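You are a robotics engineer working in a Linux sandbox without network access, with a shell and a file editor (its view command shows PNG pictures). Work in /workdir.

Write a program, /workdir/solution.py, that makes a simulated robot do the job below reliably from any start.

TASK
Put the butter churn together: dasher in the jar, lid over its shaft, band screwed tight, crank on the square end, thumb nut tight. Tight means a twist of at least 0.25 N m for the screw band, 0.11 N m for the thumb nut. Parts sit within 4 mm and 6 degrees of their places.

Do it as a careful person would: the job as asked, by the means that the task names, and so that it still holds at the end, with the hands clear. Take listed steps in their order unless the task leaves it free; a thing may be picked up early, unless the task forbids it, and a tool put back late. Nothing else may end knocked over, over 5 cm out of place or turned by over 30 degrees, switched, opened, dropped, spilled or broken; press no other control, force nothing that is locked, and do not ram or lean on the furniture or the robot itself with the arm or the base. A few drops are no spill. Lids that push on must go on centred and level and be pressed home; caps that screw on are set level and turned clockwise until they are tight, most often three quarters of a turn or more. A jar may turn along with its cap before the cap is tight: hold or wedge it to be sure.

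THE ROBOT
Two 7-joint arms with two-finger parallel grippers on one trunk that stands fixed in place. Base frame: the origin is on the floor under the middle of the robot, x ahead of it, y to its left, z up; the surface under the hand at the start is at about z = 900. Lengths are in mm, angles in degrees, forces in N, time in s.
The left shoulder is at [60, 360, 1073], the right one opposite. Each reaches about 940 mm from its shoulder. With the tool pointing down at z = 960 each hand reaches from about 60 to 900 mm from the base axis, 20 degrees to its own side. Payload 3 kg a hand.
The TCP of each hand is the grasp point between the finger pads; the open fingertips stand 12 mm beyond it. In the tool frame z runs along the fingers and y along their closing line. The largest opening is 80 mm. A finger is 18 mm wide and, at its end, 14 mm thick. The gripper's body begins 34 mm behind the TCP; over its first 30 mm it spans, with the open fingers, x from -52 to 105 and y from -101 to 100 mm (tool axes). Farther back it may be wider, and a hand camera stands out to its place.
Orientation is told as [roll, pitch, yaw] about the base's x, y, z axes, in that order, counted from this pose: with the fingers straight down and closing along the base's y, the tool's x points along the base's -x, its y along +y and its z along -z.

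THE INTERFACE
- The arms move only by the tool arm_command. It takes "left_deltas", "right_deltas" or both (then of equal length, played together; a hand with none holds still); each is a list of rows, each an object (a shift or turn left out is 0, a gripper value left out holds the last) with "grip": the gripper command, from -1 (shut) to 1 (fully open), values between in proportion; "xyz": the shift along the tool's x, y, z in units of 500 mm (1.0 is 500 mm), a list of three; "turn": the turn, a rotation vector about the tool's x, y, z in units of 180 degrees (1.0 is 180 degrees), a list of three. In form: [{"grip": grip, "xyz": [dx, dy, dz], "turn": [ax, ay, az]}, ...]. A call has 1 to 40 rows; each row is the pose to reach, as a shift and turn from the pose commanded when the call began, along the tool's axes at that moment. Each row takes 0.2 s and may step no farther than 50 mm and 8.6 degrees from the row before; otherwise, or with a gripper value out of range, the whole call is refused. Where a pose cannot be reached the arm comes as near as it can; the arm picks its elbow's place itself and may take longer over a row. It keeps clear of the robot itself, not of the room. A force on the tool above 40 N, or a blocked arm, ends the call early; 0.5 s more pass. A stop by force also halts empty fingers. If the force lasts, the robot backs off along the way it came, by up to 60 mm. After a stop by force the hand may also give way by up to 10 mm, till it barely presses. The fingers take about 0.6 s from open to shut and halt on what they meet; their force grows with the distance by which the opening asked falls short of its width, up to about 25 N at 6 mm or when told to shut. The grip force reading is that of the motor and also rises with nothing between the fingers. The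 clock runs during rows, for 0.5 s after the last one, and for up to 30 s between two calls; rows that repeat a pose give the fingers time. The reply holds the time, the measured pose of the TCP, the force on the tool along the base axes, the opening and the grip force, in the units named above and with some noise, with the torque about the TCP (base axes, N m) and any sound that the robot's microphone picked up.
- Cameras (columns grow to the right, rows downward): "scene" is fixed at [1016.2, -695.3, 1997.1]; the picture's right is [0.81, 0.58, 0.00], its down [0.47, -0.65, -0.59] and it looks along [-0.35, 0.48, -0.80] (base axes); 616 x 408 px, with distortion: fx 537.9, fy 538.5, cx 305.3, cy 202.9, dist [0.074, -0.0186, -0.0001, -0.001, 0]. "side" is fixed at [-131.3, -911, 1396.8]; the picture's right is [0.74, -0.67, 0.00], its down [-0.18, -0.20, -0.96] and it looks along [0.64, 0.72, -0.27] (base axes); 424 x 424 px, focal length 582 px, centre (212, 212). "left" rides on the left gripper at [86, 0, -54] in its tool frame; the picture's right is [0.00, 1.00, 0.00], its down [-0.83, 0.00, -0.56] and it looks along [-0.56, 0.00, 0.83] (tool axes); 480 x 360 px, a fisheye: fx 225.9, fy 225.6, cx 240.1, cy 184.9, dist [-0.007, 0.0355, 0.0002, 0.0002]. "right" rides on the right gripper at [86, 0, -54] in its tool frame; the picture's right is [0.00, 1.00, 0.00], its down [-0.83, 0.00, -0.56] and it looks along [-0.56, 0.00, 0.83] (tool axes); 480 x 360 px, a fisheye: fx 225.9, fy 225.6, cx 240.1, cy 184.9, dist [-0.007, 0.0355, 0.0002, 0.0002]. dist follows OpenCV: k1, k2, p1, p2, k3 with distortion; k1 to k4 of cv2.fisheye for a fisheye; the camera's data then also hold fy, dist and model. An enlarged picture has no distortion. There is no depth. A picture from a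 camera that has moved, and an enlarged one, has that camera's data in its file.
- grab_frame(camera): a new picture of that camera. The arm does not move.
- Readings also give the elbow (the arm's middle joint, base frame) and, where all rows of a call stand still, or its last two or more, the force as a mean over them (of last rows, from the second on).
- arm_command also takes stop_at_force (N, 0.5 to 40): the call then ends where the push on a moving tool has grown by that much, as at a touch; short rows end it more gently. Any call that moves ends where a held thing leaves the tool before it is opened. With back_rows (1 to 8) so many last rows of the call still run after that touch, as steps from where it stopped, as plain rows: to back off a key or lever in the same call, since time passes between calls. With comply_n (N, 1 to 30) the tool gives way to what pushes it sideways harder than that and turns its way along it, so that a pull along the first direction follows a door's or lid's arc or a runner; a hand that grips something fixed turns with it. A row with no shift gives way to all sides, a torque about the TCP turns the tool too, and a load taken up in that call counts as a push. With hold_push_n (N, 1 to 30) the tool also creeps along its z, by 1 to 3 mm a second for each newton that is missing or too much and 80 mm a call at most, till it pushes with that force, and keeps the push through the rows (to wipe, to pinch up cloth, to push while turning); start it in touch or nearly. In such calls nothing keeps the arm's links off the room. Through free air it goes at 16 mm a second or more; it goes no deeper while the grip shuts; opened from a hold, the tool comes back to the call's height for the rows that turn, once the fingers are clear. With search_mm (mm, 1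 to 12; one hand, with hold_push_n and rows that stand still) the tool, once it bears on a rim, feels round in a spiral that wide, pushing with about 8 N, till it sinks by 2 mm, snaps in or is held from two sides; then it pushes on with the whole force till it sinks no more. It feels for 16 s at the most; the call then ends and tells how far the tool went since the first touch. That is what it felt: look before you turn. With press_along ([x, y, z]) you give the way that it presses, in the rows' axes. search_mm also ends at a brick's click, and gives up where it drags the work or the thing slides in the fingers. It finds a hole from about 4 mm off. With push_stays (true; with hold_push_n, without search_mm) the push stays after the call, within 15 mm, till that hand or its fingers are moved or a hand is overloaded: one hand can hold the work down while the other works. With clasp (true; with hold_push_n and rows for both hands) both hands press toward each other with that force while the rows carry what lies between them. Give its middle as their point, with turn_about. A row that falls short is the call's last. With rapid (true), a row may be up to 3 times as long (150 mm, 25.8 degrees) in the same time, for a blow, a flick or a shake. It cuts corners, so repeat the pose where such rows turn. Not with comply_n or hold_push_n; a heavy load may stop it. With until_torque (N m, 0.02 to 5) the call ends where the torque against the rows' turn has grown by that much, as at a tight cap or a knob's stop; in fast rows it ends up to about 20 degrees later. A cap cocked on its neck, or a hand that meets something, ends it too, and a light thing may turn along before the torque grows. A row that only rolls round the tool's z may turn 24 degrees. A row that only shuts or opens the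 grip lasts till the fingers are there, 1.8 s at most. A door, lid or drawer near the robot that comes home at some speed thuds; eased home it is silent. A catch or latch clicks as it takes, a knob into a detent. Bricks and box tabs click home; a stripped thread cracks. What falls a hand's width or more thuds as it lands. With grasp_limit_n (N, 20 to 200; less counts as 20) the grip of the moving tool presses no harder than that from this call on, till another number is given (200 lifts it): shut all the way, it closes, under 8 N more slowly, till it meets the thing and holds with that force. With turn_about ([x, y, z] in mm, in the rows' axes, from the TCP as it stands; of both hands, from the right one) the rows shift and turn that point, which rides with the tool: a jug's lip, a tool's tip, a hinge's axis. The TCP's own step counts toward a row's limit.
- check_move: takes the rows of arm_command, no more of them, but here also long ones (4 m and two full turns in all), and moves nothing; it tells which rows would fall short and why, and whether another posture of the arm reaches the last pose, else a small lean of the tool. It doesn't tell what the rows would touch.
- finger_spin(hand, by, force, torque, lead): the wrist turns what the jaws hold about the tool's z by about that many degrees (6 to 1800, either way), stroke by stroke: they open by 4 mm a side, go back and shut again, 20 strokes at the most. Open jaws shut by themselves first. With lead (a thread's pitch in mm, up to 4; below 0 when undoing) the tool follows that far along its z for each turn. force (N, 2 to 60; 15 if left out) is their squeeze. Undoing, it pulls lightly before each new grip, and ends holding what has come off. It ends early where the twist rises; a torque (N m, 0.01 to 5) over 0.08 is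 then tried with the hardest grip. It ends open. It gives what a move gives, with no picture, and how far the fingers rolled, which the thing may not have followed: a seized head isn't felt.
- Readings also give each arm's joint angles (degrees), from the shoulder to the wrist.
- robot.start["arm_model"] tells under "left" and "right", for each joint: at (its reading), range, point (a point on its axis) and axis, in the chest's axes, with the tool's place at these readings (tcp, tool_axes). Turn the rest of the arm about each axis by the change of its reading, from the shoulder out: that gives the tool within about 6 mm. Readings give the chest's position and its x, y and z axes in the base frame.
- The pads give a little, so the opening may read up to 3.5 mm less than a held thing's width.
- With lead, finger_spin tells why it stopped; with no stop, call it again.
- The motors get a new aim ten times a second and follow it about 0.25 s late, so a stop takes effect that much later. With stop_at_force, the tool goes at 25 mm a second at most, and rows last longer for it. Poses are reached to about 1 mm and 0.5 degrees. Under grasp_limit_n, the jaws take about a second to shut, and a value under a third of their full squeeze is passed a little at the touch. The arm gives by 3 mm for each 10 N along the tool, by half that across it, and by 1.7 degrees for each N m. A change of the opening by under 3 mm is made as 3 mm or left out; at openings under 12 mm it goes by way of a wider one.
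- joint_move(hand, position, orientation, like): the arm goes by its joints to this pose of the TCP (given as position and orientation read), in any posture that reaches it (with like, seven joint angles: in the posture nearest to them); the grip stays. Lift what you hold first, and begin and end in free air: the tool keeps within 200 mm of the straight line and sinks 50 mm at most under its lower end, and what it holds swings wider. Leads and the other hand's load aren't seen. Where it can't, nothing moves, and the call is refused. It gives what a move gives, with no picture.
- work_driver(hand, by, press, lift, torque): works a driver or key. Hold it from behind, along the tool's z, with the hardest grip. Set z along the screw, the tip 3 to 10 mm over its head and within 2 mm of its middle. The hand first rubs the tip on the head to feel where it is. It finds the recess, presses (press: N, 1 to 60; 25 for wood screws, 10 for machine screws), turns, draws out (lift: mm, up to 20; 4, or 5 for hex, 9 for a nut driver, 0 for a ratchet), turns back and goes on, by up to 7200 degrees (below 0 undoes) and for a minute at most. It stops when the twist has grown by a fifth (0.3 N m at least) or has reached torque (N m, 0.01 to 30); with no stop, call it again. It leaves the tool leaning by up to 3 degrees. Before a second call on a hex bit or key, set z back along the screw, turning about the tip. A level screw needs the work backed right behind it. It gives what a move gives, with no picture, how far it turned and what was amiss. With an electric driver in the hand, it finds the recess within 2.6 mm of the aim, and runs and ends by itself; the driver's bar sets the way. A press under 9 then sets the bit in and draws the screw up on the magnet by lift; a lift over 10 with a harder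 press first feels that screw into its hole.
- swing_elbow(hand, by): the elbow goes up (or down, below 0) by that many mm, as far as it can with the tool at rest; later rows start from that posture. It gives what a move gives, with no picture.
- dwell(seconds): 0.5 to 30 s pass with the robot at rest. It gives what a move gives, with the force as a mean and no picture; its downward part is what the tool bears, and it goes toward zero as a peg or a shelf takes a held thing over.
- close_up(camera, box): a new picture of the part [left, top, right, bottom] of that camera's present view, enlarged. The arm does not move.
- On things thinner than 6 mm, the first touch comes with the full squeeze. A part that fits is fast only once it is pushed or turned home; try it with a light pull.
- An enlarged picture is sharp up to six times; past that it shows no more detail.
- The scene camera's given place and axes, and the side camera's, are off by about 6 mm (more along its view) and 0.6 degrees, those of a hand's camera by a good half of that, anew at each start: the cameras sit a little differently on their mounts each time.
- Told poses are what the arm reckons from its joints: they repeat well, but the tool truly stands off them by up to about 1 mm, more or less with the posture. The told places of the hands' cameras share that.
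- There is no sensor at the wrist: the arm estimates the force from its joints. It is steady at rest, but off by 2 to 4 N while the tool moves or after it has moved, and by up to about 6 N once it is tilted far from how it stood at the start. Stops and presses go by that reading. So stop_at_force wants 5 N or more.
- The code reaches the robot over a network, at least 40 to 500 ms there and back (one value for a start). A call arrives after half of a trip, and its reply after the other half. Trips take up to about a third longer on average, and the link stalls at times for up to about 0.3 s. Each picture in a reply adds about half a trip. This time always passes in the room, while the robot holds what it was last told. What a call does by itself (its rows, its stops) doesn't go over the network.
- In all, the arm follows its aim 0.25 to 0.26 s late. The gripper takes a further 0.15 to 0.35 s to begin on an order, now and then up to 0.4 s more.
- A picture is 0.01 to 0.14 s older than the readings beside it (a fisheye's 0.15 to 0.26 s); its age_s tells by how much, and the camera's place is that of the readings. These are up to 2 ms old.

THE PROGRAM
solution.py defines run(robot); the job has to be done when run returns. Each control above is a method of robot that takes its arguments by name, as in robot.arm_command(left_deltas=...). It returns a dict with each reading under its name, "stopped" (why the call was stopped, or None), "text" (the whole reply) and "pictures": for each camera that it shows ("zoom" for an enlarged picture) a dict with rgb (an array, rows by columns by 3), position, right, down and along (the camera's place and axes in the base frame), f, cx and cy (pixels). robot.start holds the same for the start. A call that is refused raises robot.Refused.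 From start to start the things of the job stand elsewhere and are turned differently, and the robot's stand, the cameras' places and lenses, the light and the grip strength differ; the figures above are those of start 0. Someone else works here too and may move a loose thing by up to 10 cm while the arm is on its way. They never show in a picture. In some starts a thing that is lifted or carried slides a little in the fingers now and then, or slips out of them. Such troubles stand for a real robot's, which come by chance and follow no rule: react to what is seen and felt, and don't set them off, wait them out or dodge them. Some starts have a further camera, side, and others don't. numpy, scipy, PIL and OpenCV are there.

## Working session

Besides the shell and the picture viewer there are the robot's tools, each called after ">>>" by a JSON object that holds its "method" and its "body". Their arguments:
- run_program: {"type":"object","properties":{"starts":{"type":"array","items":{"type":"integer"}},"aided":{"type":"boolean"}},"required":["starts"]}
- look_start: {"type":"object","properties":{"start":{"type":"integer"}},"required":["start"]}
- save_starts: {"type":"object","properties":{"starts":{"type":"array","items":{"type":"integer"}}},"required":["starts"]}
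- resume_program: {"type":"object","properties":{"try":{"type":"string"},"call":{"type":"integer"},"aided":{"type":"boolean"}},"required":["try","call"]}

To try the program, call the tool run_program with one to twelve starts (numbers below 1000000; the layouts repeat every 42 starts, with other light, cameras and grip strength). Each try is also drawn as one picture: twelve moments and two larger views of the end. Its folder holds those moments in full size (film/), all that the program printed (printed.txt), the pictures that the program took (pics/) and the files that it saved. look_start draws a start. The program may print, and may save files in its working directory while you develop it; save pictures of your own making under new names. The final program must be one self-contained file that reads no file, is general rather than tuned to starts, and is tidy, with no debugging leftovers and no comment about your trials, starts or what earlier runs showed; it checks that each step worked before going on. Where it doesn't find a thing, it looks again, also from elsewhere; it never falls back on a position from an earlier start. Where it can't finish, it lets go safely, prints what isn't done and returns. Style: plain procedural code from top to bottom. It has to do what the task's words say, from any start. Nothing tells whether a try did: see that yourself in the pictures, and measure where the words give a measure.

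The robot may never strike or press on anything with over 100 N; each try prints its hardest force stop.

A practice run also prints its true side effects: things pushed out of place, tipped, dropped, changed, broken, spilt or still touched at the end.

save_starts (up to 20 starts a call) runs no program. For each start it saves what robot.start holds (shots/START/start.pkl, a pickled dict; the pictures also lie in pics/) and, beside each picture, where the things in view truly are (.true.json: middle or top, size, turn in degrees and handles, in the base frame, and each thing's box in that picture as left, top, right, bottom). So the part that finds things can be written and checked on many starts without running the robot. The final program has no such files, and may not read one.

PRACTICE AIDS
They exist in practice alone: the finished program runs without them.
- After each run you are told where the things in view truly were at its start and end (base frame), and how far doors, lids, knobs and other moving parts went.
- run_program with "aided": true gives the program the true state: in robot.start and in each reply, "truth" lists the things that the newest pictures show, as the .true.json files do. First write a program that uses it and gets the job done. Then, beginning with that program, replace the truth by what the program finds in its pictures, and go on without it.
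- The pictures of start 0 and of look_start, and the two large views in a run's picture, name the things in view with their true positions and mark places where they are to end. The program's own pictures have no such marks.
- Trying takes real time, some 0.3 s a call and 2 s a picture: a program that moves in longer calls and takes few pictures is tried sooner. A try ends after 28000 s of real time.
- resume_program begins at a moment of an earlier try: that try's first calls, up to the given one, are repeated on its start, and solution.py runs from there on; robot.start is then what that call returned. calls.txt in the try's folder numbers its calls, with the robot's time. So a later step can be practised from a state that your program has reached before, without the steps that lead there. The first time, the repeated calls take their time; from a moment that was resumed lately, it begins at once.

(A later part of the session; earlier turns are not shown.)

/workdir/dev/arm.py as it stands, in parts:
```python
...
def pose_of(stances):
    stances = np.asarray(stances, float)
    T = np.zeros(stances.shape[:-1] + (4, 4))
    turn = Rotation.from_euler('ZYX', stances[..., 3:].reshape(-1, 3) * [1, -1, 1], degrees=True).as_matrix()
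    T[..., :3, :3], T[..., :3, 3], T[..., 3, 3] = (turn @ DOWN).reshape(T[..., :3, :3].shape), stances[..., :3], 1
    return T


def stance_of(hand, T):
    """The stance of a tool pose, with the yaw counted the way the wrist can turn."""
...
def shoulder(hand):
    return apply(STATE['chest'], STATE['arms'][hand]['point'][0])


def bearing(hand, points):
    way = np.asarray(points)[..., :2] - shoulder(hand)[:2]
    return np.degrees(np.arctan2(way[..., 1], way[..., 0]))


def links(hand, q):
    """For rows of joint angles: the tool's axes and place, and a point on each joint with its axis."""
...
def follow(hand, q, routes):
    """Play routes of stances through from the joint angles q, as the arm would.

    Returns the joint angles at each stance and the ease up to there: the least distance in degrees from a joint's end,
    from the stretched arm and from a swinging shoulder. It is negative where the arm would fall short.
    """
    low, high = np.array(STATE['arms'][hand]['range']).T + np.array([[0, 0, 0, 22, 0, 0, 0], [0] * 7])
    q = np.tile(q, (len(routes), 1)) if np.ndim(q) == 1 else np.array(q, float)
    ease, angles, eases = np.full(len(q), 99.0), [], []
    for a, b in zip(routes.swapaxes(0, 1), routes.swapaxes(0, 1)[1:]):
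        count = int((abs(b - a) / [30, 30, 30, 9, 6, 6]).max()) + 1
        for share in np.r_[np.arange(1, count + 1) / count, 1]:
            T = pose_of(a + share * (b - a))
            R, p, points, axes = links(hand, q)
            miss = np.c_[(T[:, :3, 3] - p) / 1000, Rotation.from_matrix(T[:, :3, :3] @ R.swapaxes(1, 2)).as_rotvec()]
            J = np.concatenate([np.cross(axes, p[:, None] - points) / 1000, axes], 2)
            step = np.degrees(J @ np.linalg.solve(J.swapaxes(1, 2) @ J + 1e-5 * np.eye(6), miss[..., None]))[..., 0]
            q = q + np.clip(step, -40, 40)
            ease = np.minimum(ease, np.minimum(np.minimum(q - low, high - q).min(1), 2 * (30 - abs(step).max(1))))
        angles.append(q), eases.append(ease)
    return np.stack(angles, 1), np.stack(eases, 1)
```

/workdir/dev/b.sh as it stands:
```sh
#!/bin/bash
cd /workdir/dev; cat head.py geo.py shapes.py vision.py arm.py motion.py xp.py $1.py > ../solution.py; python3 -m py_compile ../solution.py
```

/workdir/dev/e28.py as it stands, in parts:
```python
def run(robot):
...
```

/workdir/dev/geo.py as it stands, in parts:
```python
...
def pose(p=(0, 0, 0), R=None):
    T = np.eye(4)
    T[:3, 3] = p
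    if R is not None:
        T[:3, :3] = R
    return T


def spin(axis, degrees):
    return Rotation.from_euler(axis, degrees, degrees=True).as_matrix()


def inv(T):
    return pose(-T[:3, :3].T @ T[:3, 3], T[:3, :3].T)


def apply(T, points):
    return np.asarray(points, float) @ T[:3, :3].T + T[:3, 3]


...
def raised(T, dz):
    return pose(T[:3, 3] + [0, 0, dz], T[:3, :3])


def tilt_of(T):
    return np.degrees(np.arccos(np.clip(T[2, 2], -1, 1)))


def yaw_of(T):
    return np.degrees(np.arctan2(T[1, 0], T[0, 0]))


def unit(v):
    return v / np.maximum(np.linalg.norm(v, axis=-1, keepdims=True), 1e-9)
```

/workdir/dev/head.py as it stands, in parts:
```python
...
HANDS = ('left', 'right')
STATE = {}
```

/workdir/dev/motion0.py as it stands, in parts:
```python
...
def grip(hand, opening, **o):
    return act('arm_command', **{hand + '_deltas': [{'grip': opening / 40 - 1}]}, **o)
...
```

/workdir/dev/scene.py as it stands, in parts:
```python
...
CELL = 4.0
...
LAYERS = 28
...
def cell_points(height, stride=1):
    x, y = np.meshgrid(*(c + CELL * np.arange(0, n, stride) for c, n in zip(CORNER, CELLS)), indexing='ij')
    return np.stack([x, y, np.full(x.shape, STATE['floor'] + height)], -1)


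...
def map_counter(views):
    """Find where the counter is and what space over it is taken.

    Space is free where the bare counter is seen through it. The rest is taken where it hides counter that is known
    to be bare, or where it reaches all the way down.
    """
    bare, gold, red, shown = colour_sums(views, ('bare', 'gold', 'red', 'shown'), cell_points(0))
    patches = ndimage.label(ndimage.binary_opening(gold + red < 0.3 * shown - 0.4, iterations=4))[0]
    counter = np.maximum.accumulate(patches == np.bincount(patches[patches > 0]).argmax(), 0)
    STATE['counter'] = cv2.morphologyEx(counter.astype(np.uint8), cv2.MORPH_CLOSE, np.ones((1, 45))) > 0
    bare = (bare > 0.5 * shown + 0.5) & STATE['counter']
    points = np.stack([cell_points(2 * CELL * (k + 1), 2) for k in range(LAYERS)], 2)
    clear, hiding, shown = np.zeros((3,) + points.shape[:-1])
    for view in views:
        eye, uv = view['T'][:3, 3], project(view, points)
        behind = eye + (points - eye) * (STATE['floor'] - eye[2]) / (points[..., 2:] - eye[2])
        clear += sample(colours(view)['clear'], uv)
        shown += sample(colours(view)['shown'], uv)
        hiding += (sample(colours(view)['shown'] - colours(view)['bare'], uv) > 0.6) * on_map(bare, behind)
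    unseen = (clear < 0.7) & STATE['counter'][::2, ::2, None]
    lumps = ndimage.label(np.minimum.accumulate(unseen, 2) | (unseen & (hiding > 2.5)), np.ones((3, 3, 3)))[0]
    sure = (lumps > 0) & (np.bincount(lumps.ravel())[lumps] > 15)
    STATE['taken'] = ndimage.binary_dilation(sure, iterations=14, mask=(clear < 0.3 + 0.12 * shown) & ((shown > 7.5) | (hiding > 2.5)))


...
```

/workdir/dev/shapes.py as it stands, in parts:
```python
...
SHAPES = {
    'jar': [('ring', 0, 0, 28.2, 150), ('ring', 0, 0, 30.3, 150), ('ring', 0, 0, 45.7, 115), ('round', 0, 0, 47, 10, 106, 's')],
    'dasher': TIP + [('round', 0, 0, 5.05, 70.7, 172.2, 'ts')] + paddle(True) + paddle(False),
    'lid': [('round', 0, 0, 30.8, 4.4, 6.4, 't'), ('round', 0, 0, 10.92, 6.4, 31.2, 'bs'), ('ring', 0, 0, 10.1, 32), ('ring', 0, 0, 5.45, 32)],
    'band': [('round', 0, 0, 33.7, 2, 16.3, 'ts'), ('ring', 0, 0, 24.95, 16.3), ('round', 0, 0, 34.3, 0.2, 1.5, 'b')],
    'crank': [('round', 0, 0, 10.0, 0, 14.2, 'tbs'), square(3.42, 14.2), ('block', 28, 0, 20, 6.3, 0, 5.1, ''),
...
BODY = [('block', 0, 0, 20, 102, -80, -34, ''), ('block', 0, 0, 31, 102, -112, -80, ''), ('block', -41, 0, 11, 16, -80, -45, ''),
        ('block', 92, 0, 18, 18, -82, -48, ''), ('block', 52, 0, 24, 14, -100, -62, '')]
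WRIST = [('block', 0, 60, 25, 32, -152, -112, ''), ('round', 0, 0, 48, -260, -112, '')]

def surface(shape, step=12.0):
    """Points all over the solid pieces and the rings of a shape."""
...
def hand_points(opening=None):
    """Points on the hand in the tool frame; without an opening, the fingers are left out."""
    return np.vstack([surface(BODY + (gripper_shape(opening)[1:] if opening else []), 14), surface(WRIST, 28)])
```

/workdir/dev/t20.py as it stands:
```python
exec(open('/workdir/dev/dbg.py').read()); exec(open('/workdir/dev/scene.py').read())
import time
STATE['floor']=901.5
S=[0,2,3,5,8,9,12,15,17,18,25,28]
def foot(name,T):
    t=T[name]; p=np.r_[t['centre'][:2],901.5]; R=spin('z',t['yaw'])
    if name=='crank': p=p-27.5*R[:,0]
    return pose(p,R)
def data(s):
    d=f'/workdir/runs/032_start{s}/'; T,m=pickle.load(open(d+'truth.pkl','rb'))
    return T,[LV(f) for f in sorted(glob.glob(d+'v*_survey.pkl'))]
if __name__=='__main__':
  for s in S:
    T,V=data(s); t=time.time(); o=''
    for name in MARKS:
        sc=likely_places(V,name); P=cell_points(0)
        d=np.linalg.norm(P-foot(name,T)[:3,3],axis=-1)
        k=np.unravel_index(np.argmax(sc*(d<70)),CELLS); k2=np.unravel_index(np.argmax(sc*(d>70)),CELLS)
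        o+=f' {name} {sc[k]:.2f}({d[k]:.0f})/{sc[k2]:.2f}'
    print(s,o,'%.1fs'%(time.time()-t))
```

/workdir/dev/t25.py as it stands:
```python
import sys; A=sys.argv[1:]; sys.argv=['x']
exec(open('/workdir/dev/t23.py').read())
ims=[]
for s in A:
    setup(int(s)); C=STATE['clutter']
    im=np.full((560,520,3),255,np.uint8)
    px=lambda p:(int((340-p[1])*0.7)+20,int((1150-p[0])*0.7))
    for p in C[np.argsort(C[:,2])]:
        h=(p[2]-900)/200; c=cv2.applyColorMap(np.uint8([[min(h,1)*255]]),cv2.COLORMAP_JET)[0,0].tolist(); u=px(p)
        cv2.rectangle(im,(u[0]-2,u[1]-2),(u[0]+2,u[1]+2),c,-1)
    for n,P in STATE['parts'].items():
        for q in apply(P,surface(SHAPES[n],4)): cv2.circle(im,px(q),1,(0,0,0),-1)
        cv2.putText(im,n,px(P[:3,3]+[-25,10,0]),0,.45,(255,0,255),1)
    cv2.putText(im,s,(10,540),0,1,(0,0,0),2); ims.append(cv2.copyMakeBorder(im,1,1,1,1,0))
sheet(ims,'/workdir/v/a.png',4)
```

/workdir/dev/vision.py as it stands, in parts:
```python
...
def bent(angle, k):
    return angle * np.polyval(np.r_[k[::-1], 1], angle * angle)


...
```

```bash
cd /workdir/dev && cp plan.py plan0.py && python3 - <<'E'
import re
s=open('shapes.py').read()
s=s.replace("""        ('block', 92, 0, 18, 18, -82, -48, ''), ('block', 52, 0, 24, 14, -100, -62, '')]""","""        ('block', 85, 0, 11, 18, -82, -48, ''), ('block', 103, 0, 7, 18, -82, -60, ''), ('block', 52, 0, 24, 14, -100, -62, '')]""")
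s=s.replace("('round', 0, 0, 48, -260, -112, '')","('round', 0, 0, 45, -260, -112, '')")
open('shapes.py','w').write(s)
s=open('arm.py').read()
s=s.replace("[0, 0, 0, 22, 0, 0, 0]","[0, 0, 0, 30, 0, 0, 0]")
open('arm.py','w').write(s)
E
cat > plan.py <<'E'


# ---------------------------------------------------------------- planning

PARKED = {'left': np.array([380.0, 500, 1230, -45, 0, 0]), 'right': np.array([380.0, -500, 1230, 45, 0, 0])}
EASY_POSTURE = [-24.0, -40.0, 0.0, 130.0, 0.0, 90.0, -69.0]
LEANS = (0, -15, -30, -42, -50, 15, 30, 45)
CRUISE = 265.0

# Where a part is gripped: the middle of the pads in the part's frame, and the part's width there.
GRIPS = {'dasher': [(0, 0, 163, 10)], 'lid': [(0, 0, 27, 21.8)], 'band': [(0, 0, 11, 67.4)],
         'crank': [(0, 0, 9, 20), (55.3, 0, 29, 17)], 'nut': [(0, 0, 9, 20.5)]}

# Where a part goes: the part that guides it, and over that one's foot the heights at which it enters and is seated.
SEATS = {'dasher': ('jar', 150, 6.7), 'lid': ('dasher', 197.5, 137.9), 'band': ('lid', 59.6, -2.8),
         'crank': ('dasher', 197.5, 172.6), 'nut': ('dasher', 197.5, 192.5)}


def opening_for(width):
    return min(80.0, width + 22)


def obstacles(without=(), extra=np.zeros((0, 3))):
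    """A search tree of all that stands on the counter, but for the parts named."""
    parts = [apply(P, surface(SHAPES[name], 6)) for name, P in STATE['parts'].items() if name not in without]
    return cKDTree(np.vstack([STATE['clutter'], extra] + parts))


def placed(stances, points):
    T = pose_of(stances)
    return points @ T[..., :3, :3].swapaxes(-1, -2) + T[..., None, :3, 3]


def room(tree, points, enough=30.0):
    """For each row of points, the least distance from an obstacle."""
    low = points[..., 2] < tree.maxes[2] + enough
    distance = np.full(low.shape, enough)
    distance[low] = tree.query(points[low], distance_upper_bound=enough)[0]
    return distance.min(tuple(range(1, low.ndim)), initial=enough)


def arm_room(tree, hand, q):
    """For each row of joint angles, how far the forearm and the wrist stay from the obstacles."""
    R, p, joints, _ = links(hand, q)
    forearm = joints[:, 3:4] + np.linspace(0.3, 1, 8)[:, None] * (joints[:, 4:5] - joints[:, 3:4])
    return room(tree, np.concatenate([forearm, (p - 250 * R[:, :, 2])[:, None]], 1), 90) - 60


def between(a, b, count):
    """Evenly spaced steps from each row of a to that of b, without a itself."""
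    return a[:, None] + np.linspace(0, 1, count + 1)[1:, None] * (b - a)[:, None]


def strain(clearance, ease):
    """What speaks against a way of moving: little room, or little ease in the joints."""
    cost = 300 / np.clip(clearance, 1, 30) + 100 / np.clip(ease, 1, 25) - 14
    return np.where((clearance < 2) | (ease < 2), np.inf, cost)


def cheapest(cost, count):
    order = np.argsort(cost, kind='stable')[:count]
    return order[np.isfinite(cost[order])]


def grip_pose(centre, yaw, lean, ground):
    """The tool pose with the middle of the pads at centre, or as much higher as keeps the fingertips off the ground."""
    a = np.radians(abs(lean))
    z = max(centre[2], ground + 2.5 + 9 * (np.cos(a) + np.sin(a)) - 1.2 * np.sin(2 * a))
    return pose_of([centre[0], centre[1], z, yaw, lean, 0]) @ pose([0, 0, -3])


def wrist_from_shoulder(hand, stances):
    return placed(stances, np.array([[0, 0, -207.0]]))[:, 0] - shoulder(hand)


def lifted(hand, stances, z):
    """The stances raised to at least z, and drawn toward the shoulder as far as it takes to keep the arm bent."""
    stances = np.c_[stances[:, :2], np.maximum(stances[:, 2], z), stances[:, 3:]]
    wrist = wrist_from_shoulder(hand, stances)
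    excess = np.linalg.norm(wrist[:, :2], axis=1) - np.sqrt(np.maximum(775 ** 2 - wrist[:, 2] ** 2, 0))
    stances[:, :2] -= unit(wrist[:, :2]) * np.maximum(excess, 0)[:, None]
    return stances


def from_park(hand, corners):
    """The joint angles at the corners of routes that begin at the parking place, and the ease of each route."""
    routes = np.stack([np.tile(PARKED[hand], (len(corners[0]), 1))] + corners, 1)
    q, ease = follow(hand, STATE['postures'][hand], routes)
    return q, ease[:, -1]


def holds_on(name, grip):
    """The tool poses in which the fingers could close on a part at this grip without the hand touching the counter."""
    P, body = STATE['parts'][name], hand_points()
    if 20 < tilt_of(P) < 160:
        yaws = np.degrees(np.arctan2(P[1, 2], P[0, 2])) + np.array([0, 180])
    elif name == 'crank' and grip[0] == 0:
        yaws = yaw_of(P) + np.array([-10, 0, 10, 170, 180, 190])
    else:
        yaws = range(0, 360, 10)
    holds = [grip_pose(apply(P, grip[:3]), yaw, lean, STATE['floor']) for yaw in yaws for lean in LEANS]
    return np.array([T for T in holds if apply(T, body)[:, 2].min() > STATE['floor'] + 5])


def ways_to_take(name, grip, hand):
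    """The easiest few ways at each lean in which this hand can take a part.

    Each has its cost, the stances at which the approach begins and ends, and the joint angles on the way out.
    """
    centre, own = apply(STATE['parts'][name], grip[:3]), apply(STATE['parts'][name], surface(SHAPES[name], 6))
    tree, points = obstacles([name], own[np.linalg.norm(own - centre, axis=1) > 45]), hand_points(opening_for(grip[3]))
    hold = stance_of(hand, holds_on(name, grip))
    hold = hold[np.linalg.norm(wrist_from_shoulder(hand, hold), axis=1) < 812]
    hold = hold[room(tree, placed(hold, points)) > 2] if len(hold) else hold
    if not len(hold):
        return []
    slant = np.concatenate([np.where(hold[:, 4] > 1, a, -a) for a in (0, 35, 65)])
    hold = np.tile(hold, (3, 1))
    start = hold - 110 * np.c_[pose_of(np.c_[hold[:, :4], slant, 0 * slant])[:, :3, 2], np.zeros((len(hold), 3))]
    high = lifted(hand, start, STATE['floor'] + CRUISE)
    q, ease = from_park(hand, [high, start, hold])
    clearance = arm_room(tree, hand, q[:, -1]) * (ease > 2)
    eyes = placed(start, STATE['cameras'][hand][None, :3, 3])[:, 0]
    clearance = np.minimum(clearance, room(obstacles([name]), between(eyes, np.tile(centre, (len(eyes), 1)), 12)[:, :-2]))
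    for k in np.flatnonzero(clearance > 2):
        path = np.concatenate([between(start[[k]], hold[[k]], 5), between(high[[k]], start[[k]], 5)], 1)
        clearance[k] = min(clearance[k], room(tree, placed(path, points))[0])
    cost = 0.03 * abs(slant) + 0.1 * abs(hold[:, 4]) + strain(clearance, ease)
    return [{'hand': hand, 'grip': grip, 'cost': cost[k], 'start': start[k], 'hold': hold[k], 'q': q[k, 1]}
            for lean in LEANS for k in cheapest(np.where(abs(hold[:, 4] - lean) < 1, cost, np.inf), 6)]


def look_pose(T):
    """The tool pose drawn back from T, so that the camera sees what lies under the held part."""
    return pose(T[:3, 3] - 45 * unit(T[:3, 0] * [1, 1, 0]) + [0, 0, 20], T[:3, :3])


def plan_carry(name, ways, goals, entry, leans):
    """The easiest way to bring a part to one of the goals, from so far above it and with a lean in this range, or None."""
    plans, tree, beside = [], obstacles([name]), obstacles([name, 'dasher'])
    for hand in HANDS:
        options = [dict(way, goal=goal, seat=stance_of(hand, goal @ inv(STATE['parts'][name]) @ pose_of(way['hold'])))
                   for way in ways if way['hand'] == hand for goal in goals]
        options = [option for option in options if leans[0] <= option['seat'][4] <= leans[1]]
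        if not options:
            continue
        cost, start, hold, seat, q = (np.array([option[key] for option in options]) for key in ('cost', 'start', 'hold', 'seat', 'q'))
        over = seat + [0, 0, entry + 10, 0, 0, 0]
        look = stance_of(hand, np.array([look_pose(T) for T in pose_of(over)]))
        high = lifted(hand, start, np.maximum(look[:, 2], STATE['floor'] + CRUISE))
        near = lifted(hand, look, high[:, 2])
        q, ease = follow(hand, q, np.stack([start, high, near, look, over, seat], 1))
        cost = cost + 0.01 * abs(seat[:, 3] - hold[:, 3]) + 0.002 * np.linalg.norm(near[:, :2] - high[:, :2], axis=1)
        for k in cheapest(cost + strain(30, ease[:, -1]), 60):
            load = apply(inv(pose_of(hold[k])) @ STATE['parts'][name], surface(SHAPES[name]))
            legs = (hold, start, 4), (start, high, 4), (high, near, 12), (near, look, 2)
            trip = np.concatenate([between(a[[k]], b[[k]], count) for a, b, count in legs], 1)
            clearance = min(room(tree, placed(trip, np.vstack([load, hand_points(options[k]['grip'][3])])))[0],
                            room(beside, placed(between(over[[k]], seat[[k]], 4), hand_points()))[0], arm_room(tree, hand, q[k, -1:])[0])
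            plans.append(dict(options[k], cost=cost[k] + strain(clearance, ease[k, -1]), high=high[k], near=near[k], dbg=(clearance, ease[k, -1])))
    return min((plan for plan in plans if np.isfinite(plan['cost'])), key=lambda plan: plan['cost'], default=None)


def plan_fitting(name, ways):
    """A way to bring a part straight to its seat on the churn, or None."""
    guide, entry, seat = SEATS[name]
    goals = [raised(STATE['parts'][guide], seat) @ pose(R=spin('z', a)) for a in range(0, 360, 90 if name == 'crank' else 20)]
    leans = {'band': (-52, -40), 'dasher': (-65, 32)}.get(name, (-52, 32))
    return plan_carry(name, [way for way in ways if way['grip'] == GRIPS[name][0]], goals, entry - seat, leans)


def free_spots(name, hands):
    """Places on the counter with room for a part and a hand, which these hands reach well; best first."""
    spots = cell_points(0, 6)[ndimage.distance_transform_edt(STATE['counter'])[::6, ::6] * CELL > 60]
    clearance = room(obstacles([name]), spots[:, None] + np.arange(10, 200, 30)[:, None] * [0, 0, 1], 140)
    cost = np.where(clearance > 75, 140 - clearance, np.inf) + 0.1 * np.linalg.norm(spots - STATE['parts'][name][:3, 3], axis=1)
    cost += sum(np.maximum(np.linalg.norm(spots[:, :2] - shoulder(hand)[:2], axis=1) - 700, 0) for hand in hands)
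    chosen = []
    for k in cheapest(cost, len(cost)):
        if all(np.linalg.norm(spots[k] - other) > 70 for other in chosen):
            chosen.append(spots[k])
    return chosen


def plan_relay(name, ways):
    """A way to set a part down upright at a place from where it can well be fitted, or None."""
    worker = min(HANDS, key=lambda hand: np.linalg.norm(STATE['parts']['jar'][:3, 3] - shoulder(hand)))
    where, plans = STATE['parts'][name], []
    for spot in free_spots(name, {worker, min(ways, key=lambda way: way['cost'])['hand']})[:4]:
        turns = (0, 60, 120, 180, 240, 300) if name == 'crank' else range(0, 360, 30)
        plan = plan_carry(name, ways, [pose(spot, spin('z', bearing(worker, spot) + a)) for a in turns], 30, (-52, 32))
        if plan:
            STATE['parts'][name] = plan['goal']
            onward = plan_fitting(name, ways_to_take(name, GRIPS[name][0], worker))
            STATE['parts'][name] = where
            plans += [dict(plan, cost=plan['cost'] + onward['cost'] + 10, relay=True)] if onward else []
            if onward and onward['cost'] < 25:
                break
    return min(plans, key=lambda plan: plan['cost'], default=None)


def plan_errand(name):
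    """The easiest way to get a part nearer to its seat: straight there, or by way of a better place on the counter."""
    ways = [way for grip in GRIPS[name] for hand in HANDS for way in ways_to_take(name, grip, hand)]
    plans = [plan_fitting(name, ways)]
    if ways and not (plans[0] and plans[0]['cost'] < 35):
        plans.append(plan_relay(name, ways))
    return min(filter(None, plans), key=lambda plan: plan['cost'], default=None)
E
cat >> scene.py <<'E'


def clutter_around(parts):
    """The taken space that is not that of these parts, as points."""
    points = np.stack([cell_points(2 * CELL * (k + 1), 2) for k in range(LAYERS)], 2)
    own = cKDTree(np.vstack([apply(P, surface(SHAPES[name], 6)) for name, P in parts.items()]))
    distance = np.zeros(STATE['taken'].shape)
    distance[STATE['taken']] = own.query(points[STATE['taken']])[0]
    lumps, count = ndimage.label(distance > 20, np.ones((3, 3, 3)))
    apart = np.r_[0, ndimage.maximum(distance, lumps, np.arange(1, count + 1))] > 60
    return points[apart[lumps]]
E
cat > t23.py <<'E'
__name__='x'; exec(open('/workdir/dev/t20.py').read()); exec(open('/workdir/dev/arm.py').read()); exec(open('/workdir/dev/plan.py').read())
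def setup(s):
    st=pickle.load(open(f'/workdir/shots/{s}/start.pkl','rb'))
    STATE.update(arms=st['arm_model'],chest=pose(st['chest position'],np.array(st['chest axes']).T),margin=10)
    STATE['cameras']={h:pose([86,0,-54]) for h in HANDS}
    STATE['postures']={h:follow(h,np.array(EASY_POSTURE),np.array([[PARKED[h]]*6]))[0][0,-1] for h in HANDS}
    T,V=data(s); f=f'/tmp/map{s}.pkl'
    if not os.path.exists(f): map_counter(V); pickle.dump((STATE['taken'],STATE['counter']),open(f,'wb'))
    STATE['taken'],STATE['counter']=pickle.load(open(f,'rb'))
    STATE['parts']={n:foot(n,T) for n in SHAPES}
    STATE['clutter']=clutter_around(STATE['parts'])
def show(name,p,t): print(f"  {'RELAY ' if p.get('relay') else ''}{name:6s} {p['hand']:5s} {'knob' if p['grip'][0] else ''} cost {p['cost']:.1f} pick {p['hold'][:5].round()} via {(p['start']-p['hold'])[:3].round()} to {p['seat'][[0,1,3]].round()}",np.round(p['dbg']),'%.0fs'%(time.time()-t))
if len(sys.argv)>1 and sys.argv[1]=='go':
  for s in [int(a) for a in sys.argv[2:]] or S:
    setup(s); J=STATE['parts']['jar']; print('start',s,J[:2,3],[int(np.linalg.norm(J[:2,3]-shoulder(h)[:2])) for h in HANDS],len(STATE['clutter']))
    for name in SEATS:
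        for k in range(3):
            t=time.time(); p=plan_errand(name)
            if not p: print('  ',name,'NONE',STATE['parts'][name][:2,3]); g,e,z=SEATS[name]; STATE['parts'][name]=raised(STATE['parts'][g],z); break
            show(name,p,t); STATE['parts'][name]=p['goal']
            if not p.get('relay'): break
E
export OMP_NUM_THREADS=1 OPENBLAS_NUM_THREADS=1; (python3 t23.py go 0 2 3 5 8 9 > /tmp/o1 2>&1 &  python3 t23.py go 12 15 17 18 25 28 > /tmp/o2 2>&1; wait); cat /tmp/o1 /tmp/o2
```

```text
<string>:38: RuntimeWarning: invalid value encountered in cast
start 0 [662. -11.] [707, 695] 23096
  dasher left   cost 3.2 pick [ 789.   -8. 1067.  -40.   30.] via [  0.   0. 110.] to [661. -10. -36.] [30. 25.] 5s
  lid    left   cost 0.4 pick [ 673.  147.  932. -140.   -0.] via [  0.   0. 110.] to [ 662.  -11. -136.] [30. 29.] 9s
  band   right  cost 13.8 pick [ 713. -318.  917. -130.  -50.] via [  0.   0. 110.] to [ 662.  -13. -102.] [17. 25.] 5s
  crank  right  cost 12.9 pick [ 704. -185.  917.  104.  -15.] via [  0.   0. 110.] to [661. -11. 199.] [20. 40.] 4s
  nut    right  cost 2.2 pick [ 770. -102.  916.  130.   -0.] via [  0.   0. 110.] to [662. -11. 137.] [30. 21.] 3s
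start 2 [755.  25.] [771, 794] 16276
  dasher left   cost 3.3 pick [ 768.  181. 1067. -190.  -30.] via [  0.   0. 110.] to [ 754.   25. -191.] [30. 37.] 3s
  lid    left   cost 2.0 pick [ 772.  282.  931. -190.  -15.] via [  0.   0. 110.] to [ 754.   25. -187.] [30. 27.] 4s
  band   right  cost 51.3 pick [ 794. -122.  918.  200.  -42.] via [-59. -22.  90.] to [753.  24. 204.] [15. 28.] 7s
  crank  right  cost 5.7 pick [ 696. -159.  918.   80.   30.] via [-11. -62.  90.] to [754.  24.  24.] [30. 22.] 3s
  nut    right  cost 184.8 pick [ 905. -127.  918.  180.  -42.] via [-100.    0.   46.] to [753.  25. 190.] [ 3. 50.] 3s
start 3 [508. 197.] [476, 714] 32571
  dasher left   cost 0.3 pick [ 586.   72. 1068.    0.   -0.] via [  0.   0. 110.] to [508. 197.  -1.] [30. 42.] 6s
  lid    left   cost 2.5 pick [ 667. -126.  931.  -90.   15.] via [  0.   0. 110.] to [508. 198. -89.] [30. 24.] 7s
  band   right  cost 13.8 pick [ 539. -215.  917.  160.  -50.] via [  0.   0. 110.] to [506. 198. 163.] [17. 25.] 6s
  crank  left   cost 2.0 pick [ 568.  -54.  916. -132.   -0.] via [  0.   0. 110.] to [ 508.  197. -130.] [30. 44.] 9s
  nut    left   cost 1.8 pick [ 667.  -13.  916. -170.   -0.] via [  0.   0. 110.] to [ 508.  197. -159.] [30. 22.] 6s
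start 5 [762. -71.] [823, 759] 15717
  dasher right  cost 4.6 pick [ 685.  193. 1067.  200.  -30.] via [-59. -22.  90.] to [761. -72. 201.] [30. 27.] 3s
  lid    left   cost 3.4 pick [ 724.   83.  931. -200.  -30.] via [  0.   0. 110.] to [ 761.  -70. -211.] [30. 31.] 5s
  band   right  cost 13.3 pick [ 695. -225.  917.  170.  -50.] via [  0.   0. 110.] to [760. -71. 177.] [17. 48.] 3s
  RELAY crank  right knob cost 43.5 pick [ 787. -310.  933.   30.   30.] via [-86. -50.  46.] to [ 745. -550.   48.] [22. 40.] 4s
  crank  right  cost 5.8 pick [ 727. -495.  918.  118.  -30.] via [-30.  55.  90.] to [761. -70. 131.] [30. 21.] 3s
  nut    right  cost 3.1 pick [ 708. -351.  917.  170.  -15.] via [-62.  11.  90.] to [761. -71. 169.] [30. 32.] 3s
start 8 [649.   1.] [689, 691] 27005
  dasher left   cost 1.8 pick [ 720.  129. 1067. -200.  -15.] via [  0.   0. 110.] to [ 648.    1. -198.] [30. 31.] 3s
  lid    left   cost 0.4 pick [ 591.  168.  932. -200.   -0.] via [  0.   0. 110.] to [ 649.    1. -196.] [30. 29.] 6s
  RELAY band   left   cost 36.0 pick [ 734. -183.  918.  -40.   30.] via [-48.  41.  90.] to [704. 153. -82.] [22. 36.] 11s
  band   left   cost 13.1 pick [704. 154. 917.  90. -50.] via [  0.   0. 110.] to [649.   3.  89.] [17. 32.] 5s
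  crank  right  cost 8.3 pick [ 715. -291.  917.  149.  -50.] via [-85.  51.  46.] to [647.   1. 171.] [30. 42.] 2s
  nut    right  cost 5.8 pick [747. -64. 918. 110.  30.] via [  0.   0. 110.] to [648.  -0.  69.] [30. 21.] 2s
start 9 [555.  68.] [574, 654] 34873
  dasher left   cost 0.3 pick [ 644.  200. 1068.   50.   -0.] via [  0.   0. 110.] to [555.  68.  44.] [30. 40.] 4s
  lid    left   cost 0.4 pick [545. 256. 932.  40.  -0.] via [  0.   0. 110.] to [555.  68.  48.] [30. 35.] 8s
  band   right  cost 18.2 pick [ 595. -170.  917.  150.  -50.] via [-55.  32.  90.] to [553.  69. 140.] [17. 36.] 6s
  RELAY crank  left  knob cost 15.3 pick [ 684.  110.  934. -120.   -0.] via [  0.   0. 110.] to [ 747.  138. -153.] [29. 32.] 7s
  crank  left   cost 2.0 pick [ 703.  104.  917. -142.  -15.] via [  0.   0. 110.] to [ 554.   67. -131.] [30. 43.] 7s
  nut    left   cost 6.4 pick [ 577.  -49.  917. -130.  -50.] via [-41. -48.  90.] to [ 553.   66. -136.] [30. 38.] 5s
<string>:38: RuntimeWarning: invalid value encountered in cast
start 12 [761.  63.] [761, 818] 32906
  dasher left   cost 3.4 pick [ 826.  177. 1067. -200.  -30.] via [  0.   0. 110.] to [ 760.   64. -208.] [30. 26.] 3s
  lid    left   cost 2.0 pick [ 741.  276.  931. -190.  -15.] via [  0.   0. 110.] to [ 760.   63. -199.] [30. 27.] 7s
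  band   right  cost 13.3 pick [ 650. -133.  917.  170.  -50.] via [  0.   0. 110.] to [759.  63. 171.] [17. 38.] 6s
  crank  left   cost 22.6 pick [ 730. -104.  917. -176.  -15.] via [-63.  -4.  90.] to [ 760.   63. -173.] [30. 23.] 4s
  nut    left   cost 4.4 pick [ 724. -167.  918.  -70.   30.] via [-22.  59.  90.] to [760.  64. -64.] [30. 29.] 5s
start 15 [ 636. -123.] [751, 622] 32094
  dasher left   cost 3.1 pick [ 756.   49. 1067. -210.  -15.] via [  0.   0. 110.] to [ 635. -122. -222.] [30. 20.] 4s
  lid    right  cost 2.2 pick [662. 140. 931.  70.  15.] via [  0.   0. 110.] to [ 636. -124.   78.] [30. 24.] 6s
  band   right  cost 22.0 pick [ 757. -122.  918.  -60.  -42.] via [  0.   0. 110.] to [ 637. -125.  -58.] [16. 18.] 2s
  crank  right  cost 5.0 pick [ 629. -371.  918.  -90.  -30.] via [  0. -63.  90.] to [ 637. -124.  -52.] [30. 38.] 6s
  nut    right  cost 8.1 pick [ 796. -246.  917.  -70.   15.] via [-22.  59.  90.] to [ 636. -122.  -52.] [29. 17.] 3s
start 17 [586. 279.] [532, 827] 39361
  dasher left   cost 0.2 pick [ 701.  246. 1068.    0.   -0.] via [  0.   0. 110.] to [586. 279.  -2.] [30. 29.] 5s
  lid    left   cost 3.3 pick [592. 170. 931.  60.  30.] via [  0.   0. 110.] to [585. 278.  65.] [30. 45.] 6s
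  band   right  cost 13.6 pick [608.  14. 917. 160. -50.] via [  0.   0. 110.] to [584. 279. 191.] [17. 35.] 10s
  RELAY crank  right knob cost 22.4 pick [ 671. -177.  933.   30.   30.] via [-55. -32.  90.] to [632.  62.  35.] [30. 38.] 6s
  crank  left   cost 2.3 pick [ 632.    8.  916. -102.   -0.] via [  0.   0. 110.] to [586. 279. -69.] [30. 39.] 13s
  nut    left   cost 2.1 pick [749.  44. 917. -60.  15.] via [  0.   0. 110.] to [586. 280. -51.] [30. 26.] 5s
start 18 [752.  45.] [760, 802] 13457
  dasher left   cost 3.4 pick [ 808.  200. 1067. -190.  -30.] via [  0.   0. 110.] to [ 751.   45. -193.] [30. 37.] 2s
  lid    left   cost 2.4 pick [ 705.  207.  931. -110.  -15.] via [  0.   0. 110.] to [ 751.   45. -168.] [30. 28.] 4s
  RELAY band   right  cost 32.2 pick [ 808. -242.  918.   40.   30.] via [-48. -41.  90.] to [ 727. -113.   55.] [23. 49.] 5s
  band   left   cost 13.3 pick [ 726. -112.  917. -170.  -50.] via [  0.   0. 110.] to [ 750.   44. -163.] [17. 32.] 3s
  RELAY crank  right knob cost 47.6 pick [ 903. -150.  932.  150.  -50.] via [-55.  32.  90.] to [710. 253. 186.] [17. 11.] 2s
  crank  left   cost 3.8 pick [728. 199. 917. -83. -15.] via [  0.   0. 110.] to [ 751.   45. -218.] [30. 23.] 4s
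  nut    right  cost 5.8 pick [ 809. -336.  918.   20.   30.] via [  0.   0. 110.] to [751.  44.  40.] [30. 17.] 3s
start 25 [710.  81.] [707, 785] 19083
  dasher left   cost 2.3 pick [ 792.  309. 1067. -180.  -15.] via [  0.   0. 110.] to [ 709.   81. -172.] [30. 24.] 2s
  lid    left   cost 2.1 pick [ 829.  168.  931. -170.  -15.] via [  0.   0. 110.] to [ 709.   81. -172.] [30. 24.] 2s
  band   left   cost 18.3 pick [ 750.  -50.  917. -140.  -50.] via [-48. -41.  90.] to [ 708.   80. -143.] [17. 21.] 2s
  RELAY crank  right knob cost 129.0 pick [877. -13. 932. 180. -50.] via [  0.   0. 110.] to [691. 206. 160.] [ 5. 14.] 3s
  crank  left   cost 2.2 pick [ 728.  249.  917. -120.   15.] via [  0.   0. 110.] to [710.  82. -92.] [30. 29.] 4s
  nut    right  cost 15.2 pick [ 819. -131.  918.   30.   30.] via [-86. -50.  46.] to [709.  81.  -8.] [26. 18.] 3s
start 28 [663. -98.] [757, 657] 34174
  dasher right  cost 0.9 pick [ 574.    4. 1068.   50.   -0.] via [  0.   0. 110.] to [663. -98. 120.] [30. 27.] 5s
  lid    right  cost 1.9 pick [679.  81. 931.  50.  15.] via [  0.   0. 110.] to [662. -99.  43.] [30. 29.] 4s
  band   left   cost 14.8 pick [ 617. -289.  917. -220.  -50.] via [  0.   0. 110.] to [ 661.  -96. -225.] [17. 33.] 5s
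  crank  right  cost 32.1 pick [ 784. -196.  916.   -6.   -0.] via [  0.   0. 110.] to [663. -98. -20.] [12. 21.] 2s
  nut    right  cost 0.4 pick [ 537. -138.  916.    0.   -0.] via [  0.   0. 110.] to [663. -98.  -1.] [30. 28.] 6s
```

```bash
cd /workdir/dev && python3 - <<'E'
s=open('scene.py').read()
s=s.replace("bare = (bare > 0.5 * shown + 0.5) & STATE['counter']","bare = ndimage.binary_erosion((bare > 0.5 * shown + 0.5) & STATE['counter'])")
open('scene.py','w').write(s)
s=open('vision.py').read()
open('vision.py','w').write(s)
E
rm /tmp/map*.pkl; python3 t25.py 0 2 3 5 8 9 12 15 17 18 25 28; python3 -c "
import cv2; im=cv2.imread('/workdir/v/a.png'); cv2.imwrite('/workdir/v/a.png',cv2.resize(im,None,fx=.8,fy=.8,interpolation=cv2.INTER_AREA))"
```

```text
Still running in the background as job /tmp/bash_jobs.1000/9963c1a3f282 (pid 4779).
```

View /workdir/v/a.png

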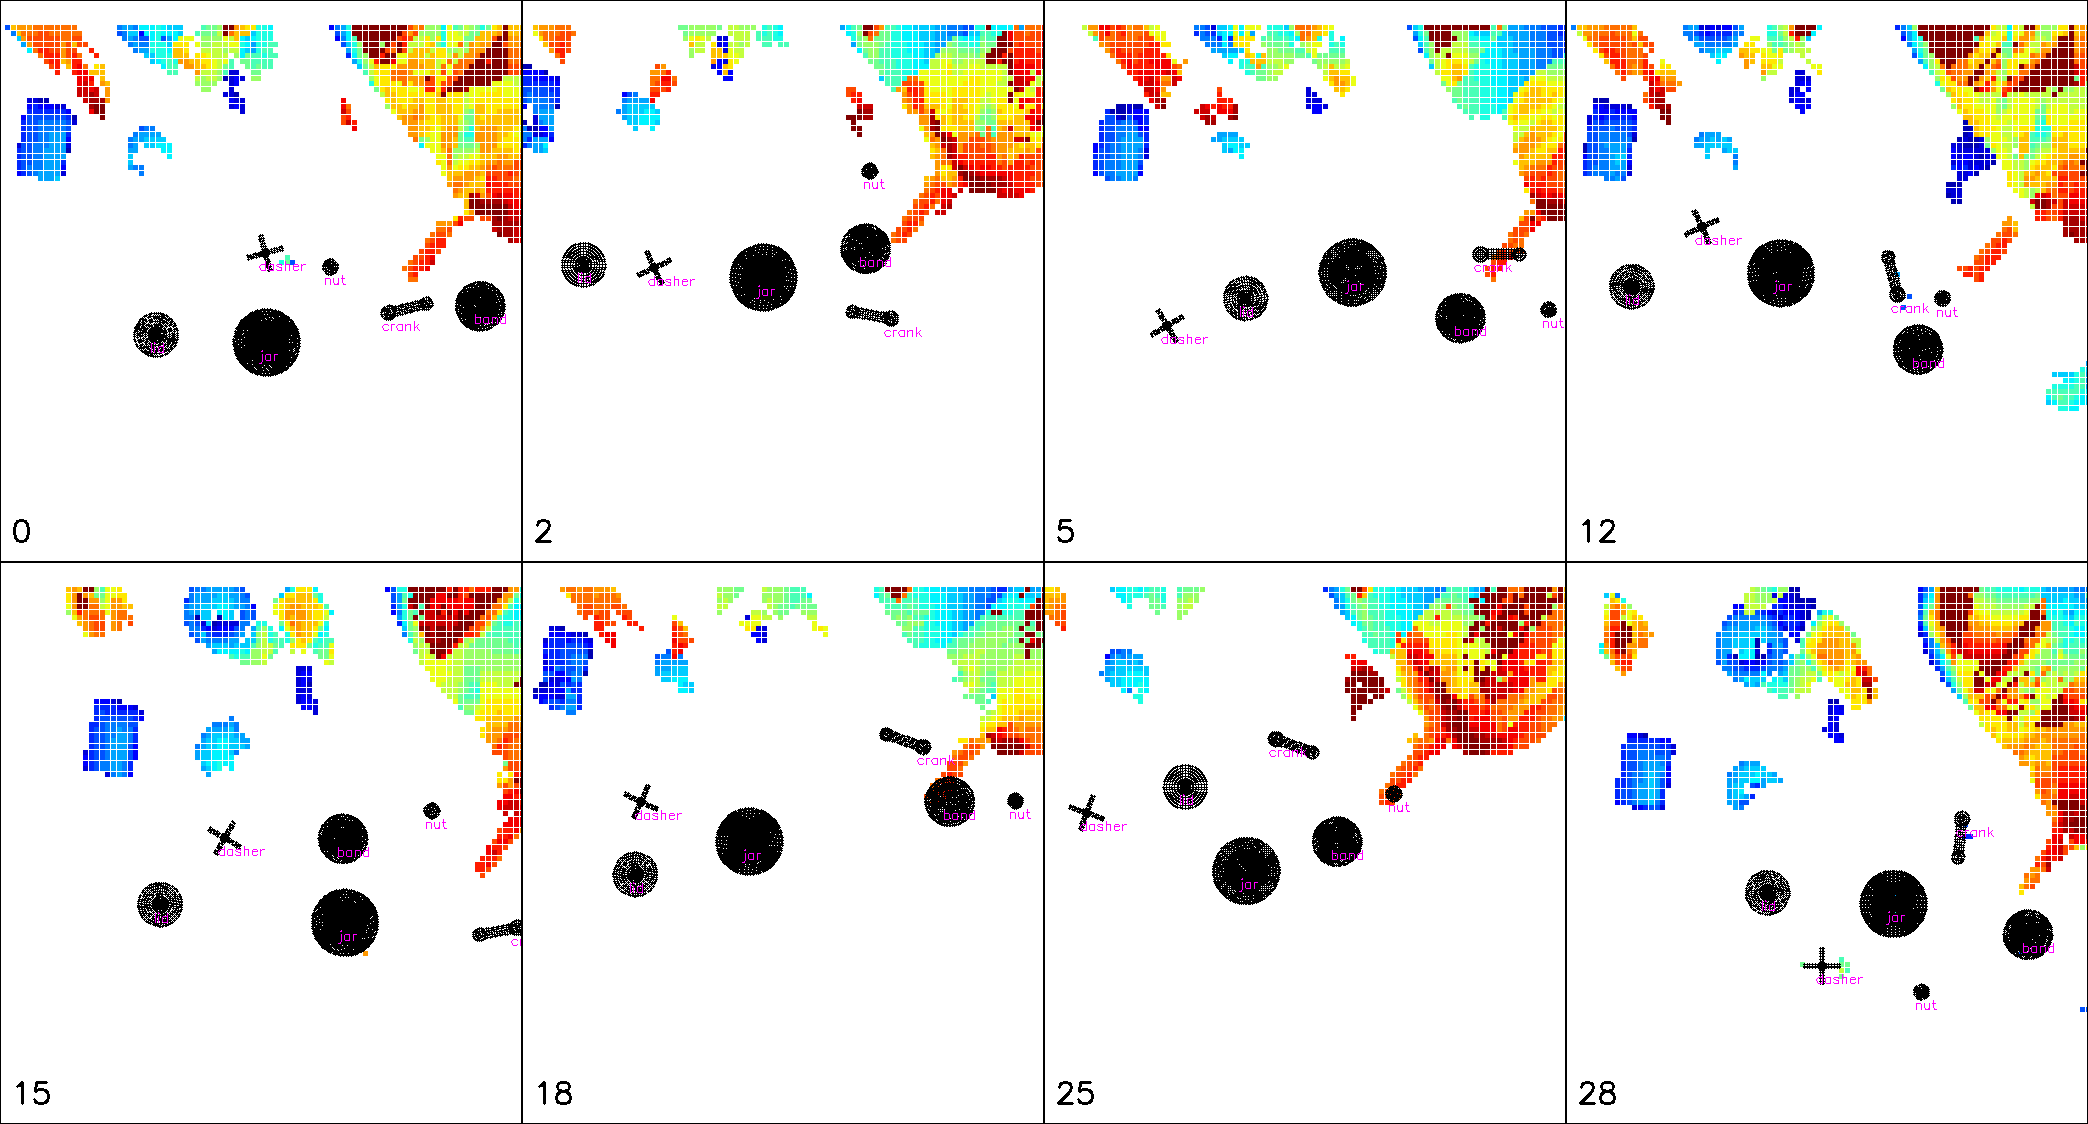

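```bash
ls -la /tmp/map*.pkl; top -bn1 | head -12
```

```text
-rw-r--r-- 1 agent agent 512202 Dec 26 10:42 /tmp/map0.pkl
-rw-r--r-- 1 agent agent 512202 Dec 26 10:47 /tmp/map12.pkl
-rw-r--r-- 1 agent agent 512202 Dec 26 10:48 /tmp/map15.pkl
-rw-r--r-- 1 agent agent 512202 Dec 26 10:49 /tmp/map17.pkl
-rw-r--r-- 1 agent agent 512202 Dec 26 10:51 /tmp/map18.pkl
-rw-r--r-- 1 agent agent 512202 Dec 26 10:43 /tmp/map2.pkl
-rw-r--r-- 1 agent agent 512202 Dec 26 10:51 /tmp/map25.pkl
-rw-r--r-- 1 agent agent 512202 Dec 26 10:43 /tmp/map3.pkl
-rw-r--r-- 1 agent agent 512202 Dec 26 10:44 /tmp/map5.pkl
-rw-r--r-- 1 agent agent 512202 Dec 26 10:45 /tmp/map8.pkl
-rw-r--r-- 1 agent agent 512202 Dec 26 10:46 /tmp/map9.pkl
top - 10:52:18 up  3:43,  0 users,  load average: 1.08, 1.04, 0.94
Tasks: 83 total, 2 running, 81 sleep, 0 d-sleep, 0 stopped, 0 zombie
%Cpu(s): 50.0 us,  2.4 sy,  0.0 ni, 47.6 id,  0.0 wa,  0.0 hi,  0.0 si,  0.0 st 
MiB Mem :   3984.7 total,   3496.3 free,    459.0 used,    251.1 buff/cache     
MiB Swap:      0.0 total,      0.0 free,      0.0 used.   3525.7 avail Mem 

  PID USER      PR  NI    VIRT    RES    SHR S  %CPU  %MEM     TIME+ COMMAND
 4783 agent     20   0  634280 178920  50856 R  99.0   4.4   9:48.47 python3.13
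    1 root      10 -10   66212  13800  10128 S   5.0   0.3   0:40.39 process_a+
    2 root      20   0       0      0      0 S   0.0   0.0   0:00.01 kthreadd
    3 root      20   0       0      0      0 S   0.0   0.0   0:00.00 pool_work+
    4 root       0 -20       0      0      0 I   0.0   0.0   0:00.00 kworker/R+
```

```bash
sleep 20; cd /workdir/dev && cat > t26.py <<'E'
import sys; sys.argv=['x']
exec(open('/workdir/dev/t23.py').read())
import cProfile
T,V=data(2)
cProfile.run('map_counter(V)',sort='tottime')
E
python3 t26.py | head -16
```

```text
         18781 function calls (18773 primitive calls) in 2.107 seconds

   Ordered by: internal time

   ncalls  tottime  percall  cumtime  percall filename:lineno(function)
       48    0.442    0.009    0.716    0.015 <string>:214(project)
        1    0.251    0.251    2.106    2.106 <string>:80(map_counter)
      518    0.227    0.000    0.227    0.000 {method 'reduce' of 'numpy.ufunc' objects}
      160    0.222    0.001    0.222    0.001 {remap}
       96    0.180    0.002    0.180    0.002 <string>:31(apply)
      369    0.158    0.000    0.158    0.000 {method 'astype' of 'numpy.ndarray' objects}
       16    0.119    0.007    0.244    0.015 <string>:75(on_map)
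      128    0.078    0.001    0.622    0.005 <string>:41(colours)
       64    0.065    0.001    0.078    0.001 _polynomial_impl.py:711(polyval)
       16    0.053    0.003    0.222    0.014 <string>:134(hidden)
       64    0.040    0.001    0.040    0.001 {built-in method scipy.ndimage._nd_image.min_or_max_filter1d}
```

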